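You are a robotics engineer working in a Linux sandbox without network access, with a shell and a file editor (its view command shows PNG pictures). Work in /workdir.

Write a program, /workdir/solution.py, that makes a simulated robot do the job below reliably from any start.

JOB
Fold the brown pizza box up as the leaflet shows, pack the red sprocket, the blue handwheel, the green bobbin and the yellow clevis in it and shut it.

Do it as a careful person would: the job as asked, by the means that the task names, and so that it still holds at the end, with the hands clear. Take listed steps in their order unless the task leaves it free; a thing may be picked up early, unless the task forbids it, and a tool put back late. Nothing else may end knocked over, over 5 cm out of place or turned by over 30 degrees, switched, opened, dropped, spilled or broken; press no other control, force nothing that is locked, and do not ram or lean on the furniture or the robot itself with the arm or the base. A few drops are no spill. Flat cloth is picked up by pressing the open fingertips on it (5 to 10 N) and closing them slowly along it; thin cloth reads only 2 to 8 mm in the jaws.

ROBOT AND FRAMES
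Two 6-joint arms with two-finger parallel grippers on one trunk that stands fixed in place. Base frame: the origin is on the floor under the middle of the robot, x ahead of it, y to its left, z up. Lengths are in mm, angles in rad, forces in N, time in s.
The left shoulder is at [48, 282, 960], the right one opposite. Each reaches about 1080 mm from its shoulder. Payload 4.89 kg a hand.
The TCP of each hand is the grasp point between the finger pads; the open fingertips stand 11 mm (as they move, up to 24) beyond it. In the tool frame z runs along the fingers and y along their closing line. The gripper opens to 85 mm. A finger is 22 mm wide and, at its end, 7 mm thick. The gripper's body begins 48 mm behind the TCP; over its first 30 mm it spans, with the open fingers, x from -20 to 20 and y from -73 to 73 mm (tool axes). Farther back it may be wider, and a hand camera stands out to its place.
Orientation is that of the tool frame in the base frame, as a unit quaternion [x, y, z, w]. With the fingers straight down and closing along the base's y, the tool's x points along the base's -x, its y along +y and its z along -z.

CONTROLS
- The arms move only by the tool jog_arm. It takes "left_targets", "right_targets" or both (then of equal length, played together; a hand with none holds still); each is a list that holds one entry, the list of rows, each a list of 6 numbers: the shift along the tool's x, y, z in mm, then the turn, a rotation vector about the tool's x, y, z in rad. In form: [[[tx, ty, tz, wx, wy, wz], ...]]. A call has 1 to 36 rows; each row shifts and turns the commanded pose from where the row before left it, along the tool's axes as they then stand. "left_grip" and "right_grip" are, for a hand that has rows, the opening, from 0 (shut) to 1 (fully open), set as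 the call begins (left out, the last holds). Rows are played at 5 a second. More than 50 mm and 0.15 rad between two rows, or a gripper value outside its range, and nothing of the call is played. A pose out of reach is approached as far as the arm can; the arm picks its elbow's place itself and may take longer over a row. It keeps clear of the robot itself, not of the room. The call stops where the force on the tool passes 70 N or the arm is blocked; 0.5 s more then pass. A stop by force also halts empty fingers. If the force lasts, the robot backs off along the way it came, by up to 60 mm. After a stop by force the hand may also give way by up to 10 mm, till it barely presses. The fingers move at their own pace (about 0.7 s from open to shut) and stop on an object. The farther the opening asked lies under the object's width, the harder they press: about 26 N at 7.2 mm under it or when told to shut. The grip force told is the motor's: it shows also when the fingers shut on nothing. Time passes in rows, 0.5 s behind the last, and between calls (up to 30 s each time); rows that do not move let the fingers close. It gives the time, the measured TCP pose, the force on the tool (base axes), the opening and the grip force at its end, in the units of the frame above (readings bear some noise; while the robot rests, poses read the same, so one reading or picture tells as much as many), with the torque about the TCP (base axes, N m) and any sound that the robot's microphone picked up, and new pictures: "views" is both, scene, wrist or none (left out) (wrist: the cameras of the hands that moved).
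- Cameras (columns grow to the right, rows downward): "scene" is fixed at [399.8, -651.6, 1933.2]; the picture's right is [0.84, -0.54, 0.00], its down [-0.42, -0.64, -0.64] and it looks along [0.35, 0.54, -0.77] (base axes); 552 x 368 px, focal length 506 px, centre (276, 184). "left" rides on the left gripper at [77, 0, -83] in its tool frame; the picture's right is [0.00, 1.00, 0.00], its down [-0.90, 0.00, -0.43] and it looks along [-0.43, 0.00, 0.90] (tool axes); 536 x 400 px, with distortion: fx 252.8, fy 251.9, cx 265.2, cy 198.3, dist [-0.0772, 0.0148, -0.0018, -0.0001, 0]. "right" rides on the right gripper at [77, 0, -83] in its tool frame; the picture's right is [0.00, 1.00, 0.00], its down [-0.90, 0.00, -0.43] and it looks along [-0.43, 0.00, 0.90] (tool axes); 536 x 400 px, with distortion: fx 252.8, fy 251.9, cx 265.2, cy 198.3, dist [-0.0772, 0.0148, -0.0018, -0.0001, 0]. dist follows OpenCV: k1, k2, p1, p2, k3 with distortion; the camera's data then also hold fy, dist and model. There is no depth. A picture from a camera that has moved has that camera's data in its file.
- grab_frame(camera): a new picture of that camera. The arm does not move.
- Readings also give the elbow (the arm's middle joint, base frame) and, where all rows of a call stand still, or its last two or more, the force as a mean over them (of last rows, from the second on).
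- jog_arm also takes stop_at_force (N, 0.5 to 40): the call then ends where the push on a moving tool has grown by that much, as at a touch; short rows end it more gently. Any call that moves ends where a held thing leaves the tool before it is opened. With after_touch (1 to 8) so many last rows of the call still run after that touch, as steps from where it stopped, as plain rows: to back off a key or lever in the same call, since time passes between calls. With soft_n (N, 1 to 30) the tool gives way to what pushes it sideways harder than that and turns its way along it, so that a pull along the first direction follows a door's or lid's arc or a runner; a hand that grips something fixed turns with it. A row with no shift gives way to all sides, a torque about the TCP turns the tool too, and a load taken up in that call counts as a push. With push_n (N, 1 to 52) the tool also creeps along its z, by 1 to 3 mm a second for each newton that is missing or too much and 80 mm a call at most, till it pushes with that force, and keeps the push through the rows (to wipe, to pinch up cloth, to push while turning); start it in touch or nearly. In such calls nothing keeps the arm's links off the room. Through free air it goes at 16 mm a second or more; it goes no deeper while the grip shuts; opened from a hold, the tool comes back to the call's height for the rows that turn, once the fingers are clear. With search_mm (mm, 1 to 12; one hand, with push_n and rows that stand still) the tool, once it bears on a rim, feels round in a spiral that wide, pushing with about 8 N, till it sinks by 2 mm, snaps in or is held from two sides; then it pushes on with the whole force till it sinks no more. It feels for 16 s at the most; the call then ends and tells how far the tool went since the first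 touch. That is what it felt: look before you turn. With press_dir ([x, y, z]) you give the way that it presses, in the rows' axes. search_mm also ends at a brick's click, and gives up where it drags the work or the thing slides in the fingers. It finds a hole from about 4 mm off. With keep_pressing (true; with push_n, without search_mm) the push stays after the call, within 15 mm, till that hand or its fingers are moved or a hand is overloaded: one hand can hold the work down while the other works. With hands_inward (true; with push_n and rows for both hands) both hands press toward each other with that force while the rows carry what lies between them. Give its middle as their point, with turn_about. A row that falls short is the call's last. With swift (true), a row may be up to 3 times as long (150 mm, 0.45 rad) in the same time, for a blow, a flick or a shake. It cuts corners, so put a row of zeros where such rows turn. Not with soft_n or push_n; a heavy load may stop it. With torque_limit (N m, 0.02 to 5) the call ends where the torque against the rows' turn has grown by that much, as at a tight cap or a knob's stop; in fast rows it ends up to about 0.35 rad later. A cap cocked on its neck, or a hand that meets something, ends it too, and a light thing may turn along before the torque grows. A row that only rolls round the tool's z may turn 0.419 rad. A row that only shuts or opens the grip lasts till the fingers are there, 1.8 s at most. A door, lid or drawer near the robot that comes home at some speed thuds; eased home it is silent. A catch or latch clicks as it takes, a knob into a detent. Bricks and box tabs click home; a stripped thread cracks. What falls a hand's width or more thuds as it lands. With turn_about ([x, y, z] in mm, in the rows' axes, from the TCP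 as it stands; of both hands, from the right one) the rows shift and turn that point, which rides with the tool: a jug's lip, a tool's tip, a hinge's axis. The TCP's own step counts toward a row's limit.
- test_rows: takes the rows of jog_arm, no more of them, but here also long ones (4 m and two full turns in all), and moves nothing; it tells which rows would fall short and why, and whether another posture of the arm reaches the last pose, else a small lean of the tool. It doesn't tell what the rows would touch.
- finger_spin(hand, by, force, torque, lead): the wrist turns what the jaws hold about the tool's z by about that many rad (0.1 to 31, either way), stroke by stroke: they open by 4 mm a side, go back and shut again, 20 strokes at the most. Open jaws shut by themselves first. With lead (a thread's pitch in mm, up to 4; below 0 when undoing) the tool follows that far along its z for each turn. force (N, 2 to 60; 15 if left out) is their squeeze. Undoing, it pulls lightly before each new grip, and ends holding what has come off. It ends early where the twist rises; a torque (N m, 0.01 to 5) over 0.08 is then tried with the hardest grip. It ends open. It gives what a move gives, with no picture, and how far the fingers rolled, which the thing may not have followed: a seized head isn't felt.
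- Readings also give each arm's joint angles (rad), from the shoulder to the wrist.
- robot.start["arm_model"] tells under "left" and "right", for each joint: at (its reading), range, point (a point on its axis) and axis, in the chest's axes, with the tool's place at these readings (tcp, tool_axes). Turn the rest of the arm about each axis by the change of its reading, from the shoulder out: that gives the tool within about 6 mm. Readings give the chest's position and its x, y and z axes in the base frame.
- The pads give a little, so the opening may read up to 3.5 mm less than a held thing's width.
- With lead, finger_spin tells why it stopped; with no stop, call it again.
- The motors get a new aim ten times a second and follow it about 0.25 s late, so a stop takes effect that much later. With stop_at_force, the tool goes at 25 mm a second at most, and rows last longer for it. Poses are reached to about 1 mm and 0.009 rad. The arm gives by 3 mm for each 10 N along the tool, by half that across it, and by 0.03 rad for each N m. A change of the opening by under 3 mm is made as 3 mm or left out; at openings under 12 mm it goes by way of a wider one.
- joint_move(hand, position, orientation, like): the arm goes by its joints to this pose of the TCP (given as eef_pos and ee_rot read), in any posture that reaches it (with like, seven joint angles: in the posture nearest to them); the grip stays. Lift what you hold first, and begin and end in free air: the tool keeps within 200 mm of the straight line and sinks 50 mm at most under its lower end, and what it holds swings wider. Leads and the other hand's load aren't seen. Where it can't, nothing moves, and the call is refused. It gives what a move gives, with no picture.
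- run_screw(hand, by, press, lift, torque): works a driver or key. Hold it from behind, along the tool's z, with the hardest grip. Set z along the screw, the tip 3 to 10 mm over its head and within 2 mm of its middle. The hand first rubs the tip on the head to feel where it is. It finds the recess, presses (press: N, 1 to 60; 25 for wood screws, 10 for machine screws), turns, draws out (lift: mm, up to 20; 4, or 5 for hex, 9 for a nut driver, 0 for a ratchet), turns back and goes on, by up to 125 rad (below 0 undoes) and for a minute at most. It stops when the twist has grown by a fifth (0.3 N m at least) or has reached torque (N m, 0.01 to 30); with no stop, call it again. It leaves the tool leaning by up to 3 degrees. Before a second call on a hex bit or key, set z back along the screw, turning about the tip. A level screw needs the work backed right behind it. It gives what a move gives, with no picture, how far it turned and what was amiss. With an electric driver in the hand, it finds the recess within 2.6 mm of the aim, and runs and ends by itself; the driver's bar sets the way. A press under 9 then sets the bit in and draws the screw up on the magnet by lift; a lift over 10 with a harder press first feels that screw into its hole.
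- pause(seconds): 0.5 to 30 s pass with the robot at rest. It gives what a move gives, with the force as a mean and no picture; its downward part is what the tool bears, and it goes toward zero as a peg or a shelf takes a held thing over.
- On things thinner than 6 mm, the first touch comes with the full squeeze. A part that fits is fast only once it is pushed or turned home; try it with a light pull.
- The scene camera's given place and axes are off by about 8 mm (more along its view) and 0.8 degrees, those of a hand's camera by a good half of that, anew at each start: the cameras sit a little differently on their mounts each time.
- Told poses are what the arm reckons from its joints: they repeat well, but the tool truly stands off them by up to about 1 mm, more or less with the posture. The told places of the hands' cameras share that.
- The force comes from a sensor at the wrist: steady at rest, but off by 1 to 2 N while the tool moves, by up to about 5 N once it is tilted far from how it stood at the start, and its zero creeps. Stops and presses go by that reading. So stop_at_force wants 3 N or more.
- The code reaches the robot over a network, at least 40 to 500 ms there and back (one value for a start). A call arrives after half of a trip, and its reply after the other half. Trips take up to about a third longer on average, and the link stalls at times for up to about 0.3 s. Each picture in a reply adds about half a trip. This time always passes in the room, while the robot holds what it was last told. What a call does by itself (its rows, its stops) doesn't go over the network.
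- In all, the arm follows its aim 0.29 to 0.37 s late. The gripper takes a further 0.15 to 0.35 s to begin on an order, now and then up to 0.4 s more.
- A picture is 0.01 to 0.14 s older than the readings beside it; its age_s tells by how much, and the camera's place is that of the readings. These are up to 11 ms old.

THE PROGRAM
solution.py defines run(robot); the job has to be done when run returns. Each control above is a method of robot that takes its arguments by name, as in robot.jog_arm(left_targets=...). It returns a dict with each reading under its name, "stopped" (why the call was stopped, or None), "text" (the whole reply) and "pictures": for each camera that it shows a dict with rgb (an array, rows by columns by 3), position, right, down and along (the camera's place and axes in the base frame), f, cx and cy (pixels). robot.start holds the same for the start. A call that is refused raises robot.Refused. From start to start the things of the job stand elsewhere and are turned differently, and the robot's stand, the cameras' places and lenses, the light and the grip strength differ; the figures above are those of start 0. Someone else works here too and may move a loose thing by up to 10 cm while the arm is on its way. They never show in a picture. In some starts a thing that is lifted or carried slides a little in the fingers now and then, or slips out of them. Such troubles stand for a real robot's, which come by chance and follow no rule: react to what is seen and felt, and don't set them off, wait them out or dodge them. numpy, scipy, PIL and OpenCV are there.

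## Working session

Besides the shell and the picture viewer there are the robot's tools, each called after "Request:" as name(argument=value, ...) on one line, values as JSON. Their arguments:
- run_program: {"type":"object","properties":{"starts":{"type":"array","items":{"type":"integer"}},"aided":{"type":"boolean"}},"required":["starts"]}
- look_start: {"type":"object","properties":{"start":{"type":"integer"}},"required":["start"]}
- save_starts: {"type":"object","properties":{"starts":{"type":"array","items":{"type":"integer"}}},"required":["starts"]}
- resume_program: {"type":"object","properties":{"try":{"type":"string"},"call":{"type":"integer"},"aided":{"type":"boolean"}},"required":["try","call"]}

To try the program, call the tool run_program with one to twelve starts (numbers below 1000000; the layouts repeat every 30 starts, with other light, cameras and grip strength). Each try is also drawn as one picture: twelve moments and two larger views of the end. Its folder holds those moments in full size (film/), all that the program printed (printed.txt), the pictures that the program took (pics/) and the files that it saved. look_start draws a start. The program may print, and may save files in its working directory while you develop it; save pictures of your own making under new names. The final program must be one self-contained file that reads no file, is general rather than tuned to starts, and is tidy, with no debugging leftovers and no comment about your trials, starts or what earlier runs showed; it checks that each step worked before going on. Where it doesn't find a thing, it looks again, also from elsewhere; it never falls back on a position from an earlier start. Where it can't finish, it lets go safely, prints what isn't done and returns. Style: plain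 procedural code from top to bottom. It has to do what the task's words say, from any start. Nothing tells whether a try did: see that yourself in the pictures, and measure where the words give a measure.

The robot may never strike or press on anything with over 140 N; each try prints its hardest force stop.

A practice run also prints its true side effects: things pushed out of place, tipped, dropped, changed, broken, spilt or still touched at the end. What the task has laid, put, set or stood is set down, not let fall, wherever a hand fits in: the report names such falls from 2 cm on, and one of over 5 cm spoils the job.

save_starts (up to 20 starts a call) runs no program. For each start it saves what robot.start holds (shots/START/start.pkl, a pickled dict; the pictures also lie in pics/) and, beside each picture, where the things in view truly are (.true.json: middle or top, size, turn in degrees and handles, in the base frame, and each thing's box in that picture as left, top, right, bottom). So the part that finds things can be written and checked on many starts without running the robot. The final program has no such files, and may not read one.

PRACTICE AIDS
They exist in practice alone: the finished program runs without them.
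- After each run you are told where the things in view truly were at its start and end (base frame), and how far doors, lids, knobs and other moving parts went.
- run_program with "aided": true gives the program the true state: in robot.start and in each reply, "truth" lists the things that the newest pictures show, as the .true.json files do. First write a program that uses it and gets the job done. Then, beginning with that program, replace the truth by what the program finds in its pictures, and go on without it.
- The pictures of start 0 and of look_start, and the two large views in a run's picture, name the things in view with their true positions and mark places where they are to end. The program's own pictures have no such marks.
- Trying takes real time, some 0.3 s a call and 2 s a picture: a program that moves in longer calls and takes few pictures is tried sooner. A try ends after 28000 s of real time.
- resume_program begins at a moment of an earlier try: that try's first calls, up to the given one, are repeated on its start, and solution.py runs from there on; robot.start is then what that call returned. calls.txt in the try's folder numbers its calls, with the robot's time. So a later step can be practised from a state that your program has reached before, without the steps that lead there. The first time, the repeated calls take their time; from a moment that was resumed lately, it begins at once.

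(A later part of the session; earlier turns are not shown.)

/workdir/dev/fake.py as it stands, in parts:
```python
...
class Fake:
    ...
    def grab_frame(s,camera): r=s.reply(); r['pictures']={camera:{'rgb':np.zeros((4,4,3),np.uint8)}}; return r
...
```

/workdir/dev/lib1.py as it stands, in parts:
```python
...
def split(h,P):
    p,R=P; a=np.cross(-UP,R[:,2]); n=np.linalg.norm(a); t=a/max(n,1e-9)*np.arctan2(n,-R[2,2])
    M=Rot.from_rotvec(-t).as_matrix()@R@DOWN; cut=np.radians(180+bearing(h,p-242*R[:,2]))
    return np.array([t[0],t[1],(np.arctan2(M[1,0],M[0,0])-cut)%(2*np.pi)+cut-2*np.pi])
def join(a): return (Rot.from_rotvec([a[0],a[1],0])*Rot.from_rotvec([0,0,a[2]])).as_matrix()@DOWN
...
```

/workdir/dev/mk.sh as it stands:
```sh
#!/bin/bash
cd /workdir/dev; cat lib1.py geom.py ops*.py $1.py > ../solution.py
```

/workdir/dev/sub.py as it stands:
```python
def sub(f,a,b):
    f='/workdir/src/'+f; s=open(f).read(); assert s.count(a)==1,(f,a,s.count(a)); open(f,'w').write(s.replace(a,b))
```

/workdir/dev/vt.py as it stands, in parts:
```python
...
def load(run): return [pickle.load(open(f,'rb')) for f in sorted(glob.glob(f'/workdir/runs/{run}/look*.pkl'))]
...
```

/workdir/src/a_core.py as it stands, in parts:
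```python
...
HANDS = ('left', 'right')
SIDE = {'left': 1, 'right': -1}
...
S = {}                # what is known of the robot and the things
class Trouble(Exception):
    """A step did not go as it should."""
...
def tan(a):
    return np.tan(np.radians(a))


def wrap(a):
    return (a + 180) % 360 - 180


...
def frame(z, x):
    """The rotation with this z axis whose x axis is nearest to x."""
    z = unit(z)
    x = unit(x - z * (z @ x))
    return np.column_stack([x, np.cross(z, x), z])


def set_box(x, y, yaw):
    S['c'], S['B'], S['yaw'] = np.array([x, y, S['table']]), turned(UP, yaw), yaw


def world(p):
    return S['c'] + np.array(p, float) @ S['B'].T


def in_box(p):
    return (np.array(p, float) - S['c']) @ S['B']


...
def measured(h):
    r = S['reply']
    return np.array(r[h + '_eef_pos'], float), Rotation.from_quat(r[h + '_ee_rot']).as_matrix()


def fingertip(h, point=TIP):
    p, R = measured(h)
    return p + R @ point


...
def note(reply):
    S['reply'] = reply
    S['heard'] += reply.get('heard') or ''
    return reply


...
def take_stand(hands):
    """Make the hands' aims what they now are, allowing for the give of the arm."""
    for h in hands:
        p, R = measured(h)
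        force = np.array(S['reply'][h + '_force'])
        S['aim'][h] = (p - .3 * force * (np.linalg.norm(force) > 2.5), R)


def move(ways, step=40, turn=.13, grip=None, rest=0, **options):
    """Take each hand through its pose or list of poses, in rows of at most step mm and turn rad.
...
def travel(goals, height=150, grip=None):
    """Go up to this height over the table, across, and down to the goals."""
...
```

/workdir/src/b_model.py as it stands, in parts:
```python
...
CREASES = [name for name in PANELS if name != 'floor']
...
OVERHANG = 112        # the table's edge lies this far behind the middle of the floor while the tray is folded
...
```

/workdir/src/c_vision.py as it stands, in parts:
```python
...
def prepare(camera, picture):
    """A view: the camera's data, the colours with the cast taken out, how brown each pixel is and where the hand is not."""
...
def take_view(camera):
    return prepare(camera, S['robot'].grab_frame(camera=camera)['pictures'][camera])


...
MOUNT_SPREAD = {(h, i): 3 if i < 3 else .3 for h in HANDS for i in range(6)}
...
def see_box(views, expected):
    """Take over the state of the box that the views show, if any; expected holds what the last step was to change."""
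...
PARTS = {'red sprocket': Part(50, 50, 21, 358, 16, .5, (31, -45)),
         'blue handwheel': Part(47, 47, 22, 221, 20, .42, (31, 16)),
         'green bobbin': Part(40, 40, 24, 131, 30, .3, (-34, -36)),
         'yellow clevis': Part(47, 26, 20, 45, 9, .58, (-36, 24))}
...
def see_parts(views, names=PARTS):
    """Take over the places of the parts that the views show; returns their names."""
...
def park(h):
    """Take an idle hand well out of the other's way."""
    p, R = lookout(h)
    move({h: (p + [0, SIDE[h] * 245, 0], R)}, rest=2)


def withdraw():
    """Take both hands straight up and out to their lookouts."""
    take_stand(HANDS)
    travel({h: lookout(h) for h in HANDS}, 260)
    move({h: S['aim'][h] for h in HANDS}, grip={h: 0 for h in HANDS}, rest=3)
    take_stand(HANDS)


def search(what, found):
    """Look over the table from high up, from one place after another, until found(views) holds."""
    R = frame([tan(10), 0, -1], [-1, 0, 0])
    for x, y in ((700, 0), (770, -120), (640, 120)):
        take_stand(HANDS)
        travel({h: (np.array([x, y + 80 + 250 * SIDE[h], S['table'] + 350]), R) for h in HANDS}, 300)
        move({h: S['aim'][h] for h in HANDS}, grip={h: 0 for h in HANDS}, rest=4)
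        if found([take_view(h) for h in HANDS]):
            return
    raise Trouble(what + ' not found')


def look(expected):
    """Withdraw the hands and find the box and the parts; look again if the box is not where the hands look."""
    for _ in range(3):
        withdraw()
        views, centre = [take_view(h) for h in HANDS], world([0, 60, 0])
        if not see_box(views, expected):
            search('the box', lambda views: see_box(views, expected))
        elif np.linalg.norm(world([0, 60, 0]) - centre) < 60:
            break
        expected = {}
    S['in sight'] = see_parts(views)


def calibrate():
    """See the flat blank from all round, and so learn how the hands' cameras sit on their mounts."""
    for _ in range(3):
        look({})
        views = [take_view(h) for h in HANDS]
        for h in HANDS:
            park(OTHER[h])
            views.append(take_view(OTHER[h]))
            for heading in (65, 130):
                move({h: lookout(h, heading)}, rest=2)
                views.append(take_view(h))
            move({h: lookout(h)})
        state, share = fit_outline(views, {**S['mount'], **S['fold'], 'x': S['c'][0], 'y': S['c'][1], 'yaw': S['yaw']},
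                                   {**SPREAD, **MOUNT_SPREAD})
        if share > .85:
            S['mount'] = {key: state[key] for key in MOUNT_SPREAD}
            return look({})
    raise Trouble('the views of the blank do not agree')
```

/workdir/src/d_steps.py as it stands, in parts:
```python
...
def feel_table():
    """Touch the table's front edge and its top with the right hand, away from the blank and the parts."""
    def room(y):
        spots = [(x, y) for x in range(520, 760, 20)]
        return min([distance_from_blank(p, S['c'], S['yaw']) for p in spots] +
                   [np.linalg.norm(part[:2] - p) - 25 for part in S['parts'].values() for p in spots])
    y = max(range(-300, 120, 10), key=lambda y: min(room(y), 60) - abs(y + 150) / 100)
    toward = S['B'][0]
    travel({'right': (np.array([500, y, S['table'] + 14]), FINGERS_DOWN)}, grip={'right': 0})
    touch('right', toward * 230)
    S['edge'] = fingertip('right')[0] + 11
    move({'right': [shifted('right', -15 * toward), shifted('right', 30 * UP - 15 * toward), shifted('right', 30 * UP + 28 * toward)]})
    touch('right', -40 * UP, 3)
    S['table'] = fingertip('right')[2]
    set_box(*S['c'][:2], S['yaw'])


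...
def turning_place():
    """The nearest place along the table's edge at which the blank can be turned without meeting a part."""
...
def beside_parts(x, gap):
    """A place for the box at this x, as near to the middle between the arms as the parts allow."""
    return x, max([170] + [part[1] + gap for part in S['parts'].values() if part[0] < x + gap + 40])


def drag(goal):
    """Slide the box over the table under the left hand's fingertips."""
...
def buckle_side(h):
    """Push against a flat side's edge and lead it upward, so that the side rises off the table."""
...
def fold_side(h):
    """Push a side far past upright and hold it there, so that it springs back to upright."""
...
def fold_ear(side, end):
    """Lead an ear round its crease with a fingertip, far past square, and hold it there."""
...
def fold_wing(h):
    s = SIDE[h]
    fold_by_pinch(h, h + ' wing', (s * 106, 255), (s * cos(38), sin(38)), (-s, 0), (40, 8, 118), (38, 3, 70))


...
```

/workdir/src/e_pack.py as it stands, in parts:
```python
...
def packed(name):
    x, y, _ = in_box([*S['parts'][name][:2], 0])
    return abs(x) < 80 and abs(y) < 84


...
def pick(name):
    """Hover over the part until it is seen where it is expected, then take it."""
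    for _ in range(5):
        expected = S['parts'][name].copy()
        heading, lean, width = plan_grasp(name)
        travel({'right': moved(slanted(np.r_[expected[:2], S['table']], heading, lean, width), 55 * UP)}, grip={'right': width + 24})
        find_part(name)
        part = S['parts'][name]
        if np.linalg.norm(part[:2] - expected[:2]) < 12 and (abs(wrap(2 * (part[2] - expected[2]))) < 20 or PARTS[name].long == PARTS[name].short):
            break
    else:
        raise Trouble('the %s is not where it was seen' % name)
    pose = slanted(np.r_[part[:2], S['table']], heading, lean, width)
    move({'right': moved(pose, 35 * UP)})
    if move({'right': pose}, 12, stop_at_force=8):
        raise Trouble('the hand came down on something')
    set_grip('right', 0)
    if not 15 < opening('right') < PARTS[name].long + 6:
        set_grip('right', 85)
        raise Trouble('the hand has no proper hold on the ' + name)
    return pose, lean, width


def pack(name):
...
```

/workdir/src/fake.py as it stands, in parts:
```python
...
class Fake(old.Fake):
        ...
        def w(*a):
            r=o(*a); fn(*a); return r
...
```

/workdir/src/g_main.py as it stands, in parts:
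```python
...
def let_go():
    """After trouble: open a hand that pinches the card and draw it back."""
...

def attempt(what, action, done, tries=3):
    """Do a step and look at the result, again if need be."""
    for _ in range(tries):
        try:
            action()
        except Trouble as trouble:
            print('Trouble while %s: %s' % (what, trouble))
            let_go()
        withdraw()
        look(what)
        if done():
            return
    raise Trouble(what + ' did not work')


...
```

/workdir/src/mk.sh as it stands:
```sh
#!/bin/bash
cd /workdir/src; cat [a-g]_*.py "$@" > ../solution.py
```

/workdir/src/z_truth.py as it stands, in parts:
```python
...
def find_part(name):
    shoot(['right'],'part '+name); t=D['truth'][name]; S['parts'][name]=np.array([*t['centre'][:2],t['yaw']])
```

```bash
cd /workdir; python3 - <<'P'
import sys,re; sys.path.insert(0,'dev')
from sub import sub
for f in ('d_steps.py','f_shut.py'):
    s=open('src/'+f).read()
    s,n=re.subn(r"\n    S\['fold'\](\.update\(.*\)|\[.*\] = \d+)(?=\n)","",s); print(f,n); open('src/'+f,'w').write(s)
s=open('src/c_vision.py').read()
a=s.index("def search("); b=s.index("def calibrate")
s=s[:a]+'''def search(what, found):
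    """Look over the table from high up, from one place after another, until found(views) holds; returns all views."""
    R, views = frame([tan(10), 0, -1], [-1, 0, 0]), []
    for x, y in ((685, 0), (770, -120), (640, 120)):
        take_stand(HANDS)
        travel({h: (np.array([x, y + 80 + 250 * SIDE[h], S['table'] + 350]), R) for h in HANDS}, 300)
        move({h: S['aim'][h] for h in HANDS}, grip={h: 0 for h in HANDS}, rest=4)
        views += [take_view(h) for h in HANDS]
        if found(views):
            return views
    raise Trouble(what + ' could not be found')


def look(expected):
    """Withdraw the hands and find the box and the parts; look again if the box is not where the hands look."""
    for _ in range(3):
        withdraw()
        views, centre = [take_view(h) for h in HANDS], world([0, 60, 0])
        if not see_box(views, expected):
            search('the box', lambda views: see_box(views[-2:], expected))
        elif np.linalg.norm(world([0, 60, 0]) - centre) < 80:
            break
        expected = {}
    S['in sight'] = see_parts(views)


'''+s[b:]
open('src/c_vision.py','w').write(s)
sub('d_steps.py',"    S['edge'] = fingertip('right')[0] + 11\n","    S['edge'] = fingertip('right')[0] + 11\n    S['span'] = (S['edge'] - 60, S['edge'] + 450)\n")
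sub('e_pack.py','''    x, y, _ = in_box([*S['parts'][name][:2], 0])
    return abs(x) < 80 and abs(y) < 84
''','''    x, y, _ = in_box([*S['parts'][name][:2], 0])
    return name in S['in sight'] and abs(x) < 80 and abs(y) < 84
''')
sub('e_pack.py','''        find_part(name)
        part = S['parts'][name]
        if np.linalg.norm(part[:2] - expected[:2]) < 12 and (abs(wrap(2 * (part[2] - expected[2]))) < 20 or PARTS[name].long == PARTS[name].short):
            break
''','''        move({'right': S['aim']['right']}, rest=1)
        if not see_parts([take_view('right')], [name]):
            search('the ' + name, lambda views: name in see_parts(views))
            park('left')
            continue
        part = S['parts'][name]
        if np.linalg.norm(part[:2] - expected[:2]) < 12 and abs(wrap(2 * (part[2] - expected[2]))) < 20:
            break
''')
s=open('src/g_main.py').read()
a=s.index("def attempt(")
s=s[:a]+'''def attempt(what, action, expected, done, tries=3):
    """Do a step and look at the result, again if need be; expected tells what the step should make of the box."""
    for _ in range(tries):
        try:
            action()
        except Trouble as trouble:
            print('Trouble while %s: %s' % (what, trouble))
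            let_go()
        look(expected)
        if done():
            return
    raise Trouble(what + ' did not work')


def bent(least, *names):
    return lambda: all(S['fold'][name] > least for name in names)


def both(name, angle):
    return {h + ' ' + name: angle for h in HANDS}


def survey():
    """Find the blank, the parts and the table."""
    def all_parts(views):
        return len(see_parts(views)) == len(PARTS)
    views = search('the blank with the four parts', lambda views: all_parts(views) and see_box(views[-2:], {}))
    feel_table()
    if not all_parts(views):
        search('one of the parts', all_parts)
    calibrate()


def bring_to(place):
    def there():
        return np.linalg.norm(S['c'][:2] - place) < 7
    if not there():
        attempt('sliding the box', lambda: drag(place), dict(zip('xy', place)), there, 5)


def place_blank():
    for _ in range(3):
        bring_to(turning_place())
        attempt('turning the blank', swing, {'yaw': S['yaw'] + wrap(90 - S['yaw'])}, lambda: True)
        if abs(wrap(S['yaw'] - 90)) < 5:
            return bring_to(beside_parts(S['edge'] + OVERHANG, 200))
    raise Trouble('turning the blank did not work')


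def fold_tray():
    for h in HANDS:
        side = h + ' side'
        attempt('lifting the ' + side, lambda: buckle_side(h), {side: 24}, bent(12, side))
        attempt('folding the ' + side, lambda: fold_side(h), {side: 82}, bent(70, side))
    for end in ('back', 'front'):
        for h in HANDS:
            ear = '%s %s ear' % (h, end)
            attempt('folding the ' + ear, lambda: fold_ear(h, end), {ear: 85}, bent(65, ear))
    attempt('squaring the sides', square_sides, both('side', 82), bent(74, 'left side', 'right side'))
    attempt('raising the front wall', raise_front, {'front': 50}, bent(35, 'front'))
    attempt('bending the inner wall', curl_front, {'front': 51, 'top': 2, 'inner': 44}, bent(28, 'inner'))
    attempt('locking the front wall', lock_front, {'front': 89, 'top': 93, 'inner': 87, **both('side', 90), **both('front ear', 90)},
            lambda: S['locked'] and S['fold']['front'] > 82)


def fold_lid():
    attempt('raising the back wall', raise_back, {'back': 34, 'lid': 0}, bent(18, 'back'))
    bring_to(beside_parts(max(S['c'][0], 745), 150))
    for h in HANDS:
        attempt('folding the %s wing' % h, lambda: fold_wing(h), {h + ' wing': 68}, bent(55, h + ' wing'))
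    attempt('folding the flap', fold_flap, {'flap': 68}, bent(55, 'flap'))


def pack_parts():
    for name in [*PARTS] * 2:
        if not packed(name):
            attempt('packing the ' + name, lambda: pack(name), {}, lambda: packed(name), 5)


def shut_box():
    attempt('lowering the lid', lower_lid, {'back': 90, 'lid': 66, **both('wing', 87), **both('back ear', 90)}, bent(55, 'lid'))
    attempt('tucking the flap in', tuck_flap, {'lid': 80, 'flap': 95}, bent(76, 'lid', 'flap'))
    attempt('pressing the lid home', press_lid, {'lid': 90, 'flap': 92}, lambda: S['flush'] and S['fold']['lid'] > 86)


def run(robot):
    S.update(robot=robot, heard='', table=740., span=(500, 1150), mount={key: 0. for key in MOUNT_SPREAD}, like={},
             fold={name: 0. for name in CREASES}, parts={}, carrying=False, locked=False, flush=False)
    note(robot.start)
    S['aim'] = {h: measured(h) for h in HANDS}
    set_box(800, 200, 0)
    try:
        survey()
        place_blank()
        fold_tray()
        fold_lid()
        pack_parts()
        shut_box()
        print('The box is folded, packed and shut.')
    except Trouble as trouble:
        print('Not done: %s' % trouble)
'''
open('src/g_main.py','w').write(s)
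P
cat src/fake.py; grep -n "def both" src/*.py
```

```text
d_steps.py 9
f_shut.py 3
"""Offline check of ../solution.py on the saved layouts: python fake.py [-v] start ..."""
import sys, inspect, json, glob, os, numpy as np
sys.path.insert(0,'/workdir/dev')
import importlib.util
sp=importlib.util.spec_from_file_location('old','/workdir/dev/fake.py'); old=importlib.util.module_from_spec(sp); sp.loader.exec_module(old)
from scipy.spatial.transform import Rotation as Rot
EDGES=json.load(open('/workdir/src/edges.json'))
class Fake(old.Fake):
    def __init__(s,n,edge=None):
        s.T={}
        for f in glob.glob(f'/workdir/shots/{n}/pics/*.true.json'):
            d=json.load(open(f))
            for t in (d if isinstance(d,list) else d.get('things',d)):
                if 'now' not in t: s.T[t['name']]=t
        old.Fake.__init__(s,edge or EDGES[str(n)],0)
    def reply(s,stopped=None):
        r=old.Fake.reply(s,stopped); r['truth']=list(s.T.values()); r['heard']='click'
        for h in s.arm:
            if s.w[h]==0: r[h+'_grip_width']=getattr(s,'held',0)
        return r
    def jog_arm(s,**k):
        st=[f.function for f in inspect.stack(0)]; S=s.g['S']; fn=[f for f in st if f not in ('jog_arm','move','travel','<lambda>','attempt','lift','touch','press','set_grip','hold_down','pinch','fold_by_pinch')][0]
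        s.held=2.9*('pinch' in st)+([f.frame.f_locals['width']-2 for f in inspect.stack(0) if f.function=='pick']+[40*('pack' in st)])[0]; what=[f.frame.f_locals['what'] for f in inspect.stack(0) if f.function=='attempt']
        L=s.log.setdefault((what[0] if what else '',fn),{'gap':999,'left':[9,0,0,0,999],'right':[9,0,0,0,999]})
        rows={h:k[h+'_targets'][0] for h in s.arm if h+'_targets' in k}
        for h in rows:
            if h+'_grip' in k: s.w[h]=85*k[h+'_grip']
        for i in range(len(next(iter(rows.values())))):
            s.n+=1; hit=False
            for h,r in rows.items():
                v=np.array(r[i]); p,R=s.pose[h]; assert np.linalg.norm(v[:3])<=50 and np.linalg.norm(v[3:])<=.15
                q=p+R@v[:3]; Q=R@Rot.from_rotvec(v[3:]).as_matrix()
                if 'stop_at_force' in k:
                    t=q+s.g['tip_length'](s.w[h])*Q[:,2]; floor=740 if (fn in ('feel_table','buckle_side','swing') and 'press' not in st) else 743 if (p+24*R[:,2])[2]<790 else 792
                    if fn!='pick' and q[2]<p[2]-.5 and t[2]<floor+.01: q[2]+=floor-t[2]; hit=True
                    if fn=='feel_table' and t[2]<738 and t[0]+11>s.edge: q[0]=s.edge-11; hit=True
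                s.pose[h]=(q,Q); a=s.arm[h]; a.ik(q,Q); m=np.minimum(a.q-a.rng[:,0],a.rng[:,1]-a.q); m=np.r_[m,abs(np.sin(a.q[4]))]
                if m.min()<L[h][0]: L[h][:2]=m.min(),m.argmin()+1
                L[h][2]=max(L[h][2],a.err); L[h][3]=max(L[h][3],a.jump)
            A,B=[s.arm[h].spheres(*s.pose[h],s.w[h]) for h in s.arm]
            G=np.linalg.norm(A[:,None,:3]-B[None,:,:3],axis=2)-A[:,None,3]-B[None,:,3]
            if G.min()<L['gap']:
                ia,ib=np.unravel_index(G.argmin(),G.shape); L['gap']=G.min()
                L['where']=([f.lineno for f in inspect.stack(0) if f.function==fn][0],*[tuple(int(v) for v in np.r_[(C[:3]-s.pose[h][0])@s.pose[h][1],C[3]]) for h,C in (('left',A[ia]),('right',B[ib]))]) if G.min()<20 else ''
            for h,C in (('left',A),('right',B)):
                if h in rows:
                    if fn in ('withdraw','pack','pick') or 'travel' in st:
                        H=C; X=s.g['in_box'](C[:,:3])
                        for nm,(Q,t) in list(s.g['folded'](S['fold']).items())[1:]:
                            Y=(X-t)@Q; poly=np.array(s.g['PANELS'][nm][3]); lo,hi=poly.min(0),poly.max(0)
                            d=(np.linalg.norm(np.c_[np.maximum(0,np.maximum(lo-Y[:,:2],Y[:,:2]-hi)),Y[:,2]-1.5],axis=1)-H[:,3]-1.5).min()
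                            if d<3: L.setdefault('box',{}); key=h[0]+':'+nm; L['box'][key]=min(L['box'].get(key,99),round(d))
                    C=C[C[:,3]>6]; dx=np.maximum(0,s.edge-C[:,0]); dz=C[:,2]-740
                    leaf=(s.edge+440+0.3*np.clip(dz,0,300)-C[:,0])*.95+np.maximum(0,dz-300)+np.maximum(0,-250-C[:,1])
                    L[h][4]=min(L[h][4],(np.minimum(np.where(dz>0,np.hypot(dx,dz),dx),leaf)-C[:,3]).min())
            if hit: return s.reply('as much as was asked')
        return s.reply()
def check(n,every,edge=None):
    g={'print':lambda *a,**k:(print(*a) if str(a[0]).startswith(('Not','Trou')) else None)}; exec(open('/workdir/solution.py').read(),g); f=Fake(n,edge); f.g=g; S=g['S']; b=f.T['brown pizza box']
    def after(name,fn):
        o=g[name]
        def w(*a):
            r=o(*a); fn(*a); return r
        g[name]=w
    after('drag',lambda goal:b.update(centre=[*goal,741])); after('swing',lambda:b.update(yaw=90))
    o=g['plan_grasp']; g['plan_grasp']=lambda n:(every and print(n,np.round(o(n))),o(n))[1]
    after('pack',lambda n:f.T[n].update(centre=g['world']([*g['PARTS'][n].spot,13])))
    os.chdir('/tmp'); g['run'](f); print('== start',n,'edge',f.edge,'box',np.round(b['centre'][:2]),'rows',f.n)
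    for t,L in f.log.items():
        bad=L['gap']<20 or any(L[h][0]<.15 or L[h][2]>1 or L[h][3]>.5 or L[h][4]<12 for h in f.arm) or 'box' in L
        if bad or every: print('  ',*t,'gap %d'%L['gap'],L.get('where',''),*['%s j%d %.2f err %.0f jump %.2f room %d;'%(h[0],L[h][1],L[h][0],L[h][2],L[h][3],L[h][4]) for h in f.arm if L[h][0]<9],L.get('box',''))
if __name__=='__main__':
    a=sys.argv[1:]
    for x in a:
        if x!='-v': check(int(x.split(':')[0]),'-v' in a,float(x.split(':')[1]) if ':' in x else None)
src/d_steps.py:137:    def both(x):
src/f_shut.py:34:    def both(keys):
src/g_main.py:34:def both(name, angle):
```

```bash
cd /workdir; sed -i 's/def both(name, angle)/def pair(name, angle)/; s/\*\*both(/**pair(/g; s/square_sides, both(/square_sides, pair(/' src/g_main.py
python3 - <<'P'
import sys; sys.path.insert(0,'dev')
from sub import sub
sub('fake.py',"    os.chdir('/tmp');","""    def see_box(v,exp):
        g['set_box'](*b['centre'][:2],b['yaw']); S['fold'].update({k:x for k,x in exp.items() if k in S['fold']}); return True
    def see_parts(v,names=g['PARTS']):
        for k in names: S['parts'][k]=np.array([*f.T[k]['centre'][:2],f.T[k]['yaw']*(k[0]=='y')])
        return set(names)
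    g.update(take_view=lambda h:None,see_box=see_box,see_parts=see_parts,fit_outline=lambda v,st,sp:(st,1))
    os.chdir('/tmp');""")
sub('fake.py',"if fn in ('withdraw',","if fn in ('search','park','calibrate','withdraw',")
P
cat > src/z_log.py <<'P'
# ---- dev: logging
import pickle
np.set_printoptions(precision=1,suppress=True,linewidth=200)
TN={'wall top':'top','inner wall':'inner','front wall':'front','back wall':'back','lid':'lid','lid flap':'flap'}
for a,b in (('right','left'),('left','right')):
    for k,v in (('side','side'),('front ear','front ear'),('back ear','back ear'),('lid wing','wing')): TN[a+' '+k]=b+' '+v
D={'n':0,'truth':{},'fold':{},'pics':[],'seen':set(),'shown':{},'tag':''}
def short(k): return ''.join(w[0] for w in k.split()) if ' ' in k else k
def take_view(c):
    r=S['robot'].grab_frame(camera=c); p=dict(r['pictures'][c]); p['name']=c; D['pics'].append(p)
    seen={t['name'].replace('brown pizza box ',''):t for t in r.get('truth') or []}
    D['truth'].update(seen); D['seen']|=set(seen); D['fold'].update({TN[k]:t['now'] for k,t in seen.items() if k in TN})
    return prepare(c,p)
def dump(**k):
    pickle.dump(dict(pics=D['pics'],truth=dict(D['truth']),seen=list(D['seen']),fold=dict(D['fold']),tag=D['tag'],mount=S['mount'],**k),open('look%02d.pkl'%D['n'],'wb')); D['n']+=1; D['pics']=[]; D['seen']=set()
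_see_box,_attempt,_see_parts=see_box,attempt,see_parts
def see_box(views,expected):
    before=dict(S['fold']); box=(*S['c'][:2],S['yaw']); ok=_see_box(views,expected); b=D['truth'].get('brown pizza box'); F=S['fold']
    o='%2d %4ds %s q%.2f %s'%(D['n'],S['reply']['time_s'],D['tag'][:26],S['share'],np.r_[S['c'][:2],S['yaw']])
    if b and 'brown pizza box' in D['seen']: o+=' e'+str(np.r_[S['c'][:2]-b['centre'][:2],wrap(S['yaw']-b['yaw'])].round().astype(int))
    for n in CREASES:
        t=D['fold'].get(n,F[n])
        if abs(F[n]-before[n])>4 or abs(F[n]-t)>5: o+=' %s %.0f'%(short(n),F[n])+('/%.0f'%t if D['fold'] else '')
    print(o); dump(expected=expected,before=before,box=box,after=dict(F),table=S['table']); return ok
def see_parts(views,names=PARTS):
    seen=_see_parts(views,names)
    if len(names)==1 or D['tag'][:4] in('','pack'):
        print('    parts',' '.join('%s %.2f %s'%(n[0],S['like'][n],(S['parts'][n][:2]-(D['truth'][n]['centre'][:2] if n in D['truth'] else 0)).round().astype(int)) for n in names if n in seen))
    if len(names)==1: dump()
    return seen
def attempt(what,*a,**k):
    D['tag']=what; return _attempt(what,*a,**k)
def begin(robot,edge,box,fold={},mount=None,parts={}):
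    S.update(robot=robot, heard='', table=740.2, edge=edge, span=(edge-60,edge+450), mount=dict(zip(MOUNT_SPREAD,mount or [0.]*12)), like={},
             fold={name: 0. for name in CREASES}, parts={k:np.array(v) for k,v in parts.items()}, carrying=False, locked=False, flush=False)
    note(robot.start); S['aim']={h:measured(h) for h in HANDS}; S['fold'].update(fold); set_box(*box); look({})
def restore(robot,path,edge):
    d=pickle.load(open(path,'rb')); begin(robot,edge,d['box'],d['after'],list(d['mount'].values()))
P
cd src; ./mk.sh; time python3 fake.py 0 1 2 3 4 5 11 17 23 2>&1 | cut -c1-220
```

```text
== start 0 edge 639 box [751. 170.] rows 3056
   folding the right front ear withdraw gap 11 (601, (-6, -56, -58, 7), (-6, -48, -50, 7)) l j3 0.49 err 0 jump 0.17 room 141; r j7 0.97 err 0 jump 0.08 room 62; 
   bending the inner wall curl_front gap 12 (835, (-45, 0, -100, 18), (-45, -6, -92, 18)) l j3 0.63 err 0 jump 0.22 room 53; r j7 0.89 err 0 jump 0.16 room 24; 
   locking the front wall lock_front gap 4 (870, (-45, 0, -100, 18), (0, 56, -58, 9)) l j3 0.61 err 0 jump 0.19 room 46; r j3 0.80 err 0 jump 0.16 room 24; 
   locking the front wall withdraw gap 3 (601, (-45, -6, -92, 18), (0, 56, -58, 9)) l j3 0.70 err 0 jump 0.09 room 85; r j3 0.60 err 0 jump 0.11 room 103; {'l:inner': -7}
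   packing the green bobbin pack gap 295  r j6 0.31 err 0 jump 0.04 room 36; {'r:right side': 3}
== start 1 edge 629 box [741. 170.] rows 3073
   folding the right front ear withdraw gap 11 (601, (-6, -56, -58, 7), (-6, -52, -54, 7)) l j3 0.50 err 0 jump 0.17 room 141; r j7 0.97 err 0 jump 0.08 room 62; 
   bending the inner wall curl_front gap 12 (835, (-45, 0, -100, 18), (-45, -6, -92, 18)) l j3 0.70 err 0 jump 0.22 room 53; r j7 0.89 err 0 jump 0.16 room 24; 
   locking the front wall lock_front gap 4 (870, (-45, 0, -100, 18), (0, 56, -58, 9)) l j3 0.61 err 0 jump 0.20 room 46; r j2 0.85 err 0 jump 0.16 room 24; 
   locking the front wall withdraw gap 3 (601, (-45, -6, -92, 18), (0, 56, -58, 9)) l j3 0.76 err 0 jump 0.09 room 85; r j3 0.67 err 0 jump 0.11 room 103; {'l:inner': -7}
   packing the yellow clevis pack gap 291  r j6 0.31 err 0 jump 0.10 room 32; {'r:right side': 0}
== start 2 edge 584 box [745 170] rows 3124
   folding the right front ear withdraw gap 16 (601, (0, -56, -58, 9), (-6, -56, -58, 7)) l j3 0.50 err 0 jump 0.20 room 140; r j7 0.97 err 0 jump 0.08 room 62; 
   bending the inner wall curl_front gap 12 (835, (-45, 0, -100, 18), (-45, -6, -92, 18)) l j3 0.95 err 0 jump 0.22 room 53; r j7 0.89 err 0 jump 0.16 room 24; 
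   locking the front wall lock_front gap 4 (870, (-45, 0, -100, 18), (0, 56, -58, 9)) l j3 0.77 err 0 jump 0.18 room 46; r j7 0.87 err 0 jump 0.16 room 24; 
   locking the front wall withdraw gap 3 (601, (-45, -6, -92, 18), (0, 56, -58, 9)) l j7 0.97 err 0 jump 0.09 room 85; r j7 0.87 err 0 jump 0.11 room 103; {'l:inner': -7}
   packing the yellow clevis pack gap 291  r j6 0.31 err 0 jump 0.11 room 32; {'r:right side': 0}
== start 3 edge 584 box [745 170] rows 3204
   folding the right front ear withdraw gap 16 (601, (0, -56, -58, 9), (-6, -56, -58, 7)) l j3 0.50 err 0 jump 0.20 room 140; r j7 0.97 err 0 jump 0.08 room 62; 
   bending the inner wall curl_front gap 12 (835, (-45, 0, -100, 18), (-45, -6, -92, 18)) l j3 0.95 err 0 jump 0.22 room 53; r j7 0.89 err 0 jump 0.16 room 24; 
   locking the front wall lock_front gap 4 (870, (-45, 0, -100, 18), (0, 56, -58, 9)) l j3 0.77 err 0 jump 0.18 room 46; r j7 0.87 err 0 jump 0.16 room 24; 
   locking the front wall withdraw gap 3 (601, (-45, -6, -92, 18), (0, 56, -58, 9)) l j7 0.97 err 0 jump 0.09 room 85; r j7 0.87 err 0 jump 0.11 room 103; {'l:inner': -7}
== start 4 edge 680 box [792. 170.] rows 3136
   folding the right front ear fold_ear gap 19 (779, (-7, -119, -242, 42), (0, 0, -188, 42)) l j3 0.56 err 0 jump 0.18 room 39; r j3 0.80 err 0 jump 0.24 room 23; {'l:right side': 2}
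   folding the right front ear withdraw gap 9 (601, (84, -6, -94, 19), (0, -56, -58, 9)) l j3 0.51 err 0 jump 0.14 room 141; r j3 0.80 err 0 jump 0.08 room 62; 
   bending the inner wall curl_front gap 12 (835, (-45, 0, -100, 18), (-45, -6, -92, 18)) l j3 0.54 err 0 jump 0.22 room 53; r j3 0.80 err 0 jump 0.16 room 24; 
   locking the front wall lock_front gap 8 (870, (-45, 0, -100, 18), (0, 56, -58, 9)) l j3 0.60 err 0 jump 0.19 room 46; r j3 0.65 err 0 jump 0.16 room 24; 
   locking the front wall withdraw gap 10 (601, (-45, 0, -100, 18), (0, 56, -58, 9)) l j3 0.50 err 0 jump 0.10 room 85; r j3 0.51 err 0 jump 0.12 room 101; {'l:inner': -5}
   packing the yellow clevis pack gap 289  r j6 0.31 err 0 jump 0.08 room 38; {'r:right side': 2}
== start 5 edge 584 box [745 170] rows 3096
   folding the right front ear withdraw gap 16 (601, (0, -56, -58, 9), (-6, -56, -58, 7)) l j3 0.50 err 0 jump 0.20 room 140; r j7 0.97 err 0 jump 0.08 room 62; 
   bending the inner wall curl_front gap 12 (835, (-45, 0, -100, 18), (-45, -6, -92, 18)) l j3 0.95 err 0 jump 0.22 room 53; r j7 0.89 err 0 jump 0.16 room 24; 
   locking the front wall lock_front gap 4 (870, (-45, 0, -100, 18), (0, 56, -58, 9)) l j3 0.77 err 0 jump 0.18 room 46; r j7 0.87 err 0 jump 0.16 room 24; 
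   locking the front wall withdraw gap 3 (601, (-45, -6, -92, 18), (0, 56, -58, 9)) l j7 0.97 err 0 jump 0.09 room 85; r j7 0.87 err 0 jump 0.11 room 103; {'l:inner': -7}
   packing the yellow clevis pack gap 292  r j6 0.31 err 0 jump 0.15 room 29; {'r:right wing': 3, 'r:right side': -2}
== start 11 edge 584 box [745. 222.] rows 3247
   folding the right front ear withdraw gap 17 (601, (0, -56, -58, 9), (-6, -56, -58, 7)) l j3 0.70 err 0 jump 0.16 room 140; r j3 0.88 err 0 jump 0.08 room 62; 
   bending the inner wall curl_front gap 12 (835, (-45, 0, -100, 18), (-45, -6, -92, 18)) l j7 0.97 err 0 jump 0.23 room 53; r j3 0.88 err 0 jump 0.17 room 24; 
   locking the front wall lock_front gap 4 (870, (-45, 0, -100, 18), (0, 56, -58, 9)) l j3 0.90 err 0 jump 0.16 room 46; r j3 0.76 err 0 jump 0.17 room 24; 
   locking the front wall withdraw gap 3 (601, (-45, -5, -92, 18), (0, 56, -58, 9)) l j7 0.97 err 0 jump 0.08 room 85; r j3 0.57 err 0 jump 0.11 room 103; {'l:inner': -7}
   packing the green bobbin pick gap 310  r j6 0.38 err 0 jump 0.11 room 36; {'r:right wing': -10}
   packing the green bobbin pack gap 293  r j6 0.31 err 0 jump 0.16 room 34; {'r:right wing': -7}
   pressing the lid home press_lid gap 18 (1122, (119, 9, -242, 42), (-45, -6, -92, 18)) l j7 0.97 err 0 jump 0.14 room 88; 
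== start 17 edge 639 box [751. 170.] rows 3087
   folding the right front ear withdraw gap 11 (601, (-6, -56, -58, 7), (-6, -48, -50, 7)) l j3 0.49 err 0 jump 0.17 room 141; r j7 0.97 err 0 jump 0.08 room 62; 
   bending the inner wall curl_front gap 12 (835, (-45, 0, -100, 18), (-45, -5, -92, 18)) l j3 0.63 err 0 jump 0.22 room 53; r j7 0.89 err 0 jump 0.16 room 24; 
   locking the front wall lock_front gap 4 (870, (-45, 0, -100, 18), (0, 56, -58, 9)) l j3 0.61 err 0 jump 0.19 room 46; r j3 0.80 err 0 jump 0.16 room 24; 
   locking the front wall withdraw gap 3 (601, (-45, -6, -92, 18), (0, 56, -58, 9)) l j3 0.70 err 0 jump 0.09 room 85; r j3 0.60 err 0 jump 0.11 room 103; {'l:inner': -7}
   packing the green bobbin pack gap 295  r j6 0.31 err 0 jump 0.09 room 36; {'r:right side': 3}
== start 23 edge 680 box [792. 170.] rows 3089
   folding the right front ear fold_ear gap 19 (779, (-7, -119, -242, 42), (0, 0, -188, 42)) l j3 0.56 err 0 jump 0.18 room 39; r j3 0.80 err 0 jump 0.24 room 23; {'l:right side': 2}
   folding the right front ear withdraw gap 9 (601, (84, -6, -94, 19), (0, -56, -58, 9)) l j3 0.51 err 0 jump 0.14 room 141; r j3 0.80 err 0 jump 0.08 room 62; 
   bending the inner wall curl_front gap 12 (835, (-45, 0, -100, 18), (-45, -6, -92, 18)) l j3 0.54 err 0 jump 0.22 room 53; r j3 0.80 err 0 jump 0.16 room 24; 
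   locking the front wall lock_front gap 8 (870, (-45, 0, -100, 18), (0, 56, -58, 9)) l j3 0.60 err 0 jump 0.19 room 46; r j3 0.65 err 0 jump 0.16 room 24; 
   locking the front wall withdraw gap 10 (601, (-45, 0, -100, 18), (0, 56, -58, 9)) l j3 0.50 err 0 jump 0.10 room 85; r j3 0.51 err 0 jump 0.12 room 101; {'l:inner': -5}
   packing the yellow clevis pack gap 290  r j6 0.16 err 0 jump 0.08 room 32; {'r:right side': 0}
real	5m26.597s
user	4m46.691s
sys	0m39.491s
```

```bash
cd /workdir
cd src; ./mk.sh z_log.py; python3 -c "import sys; sys.path.insert(0,'..'); import solution"
```

```text
(no output)
```

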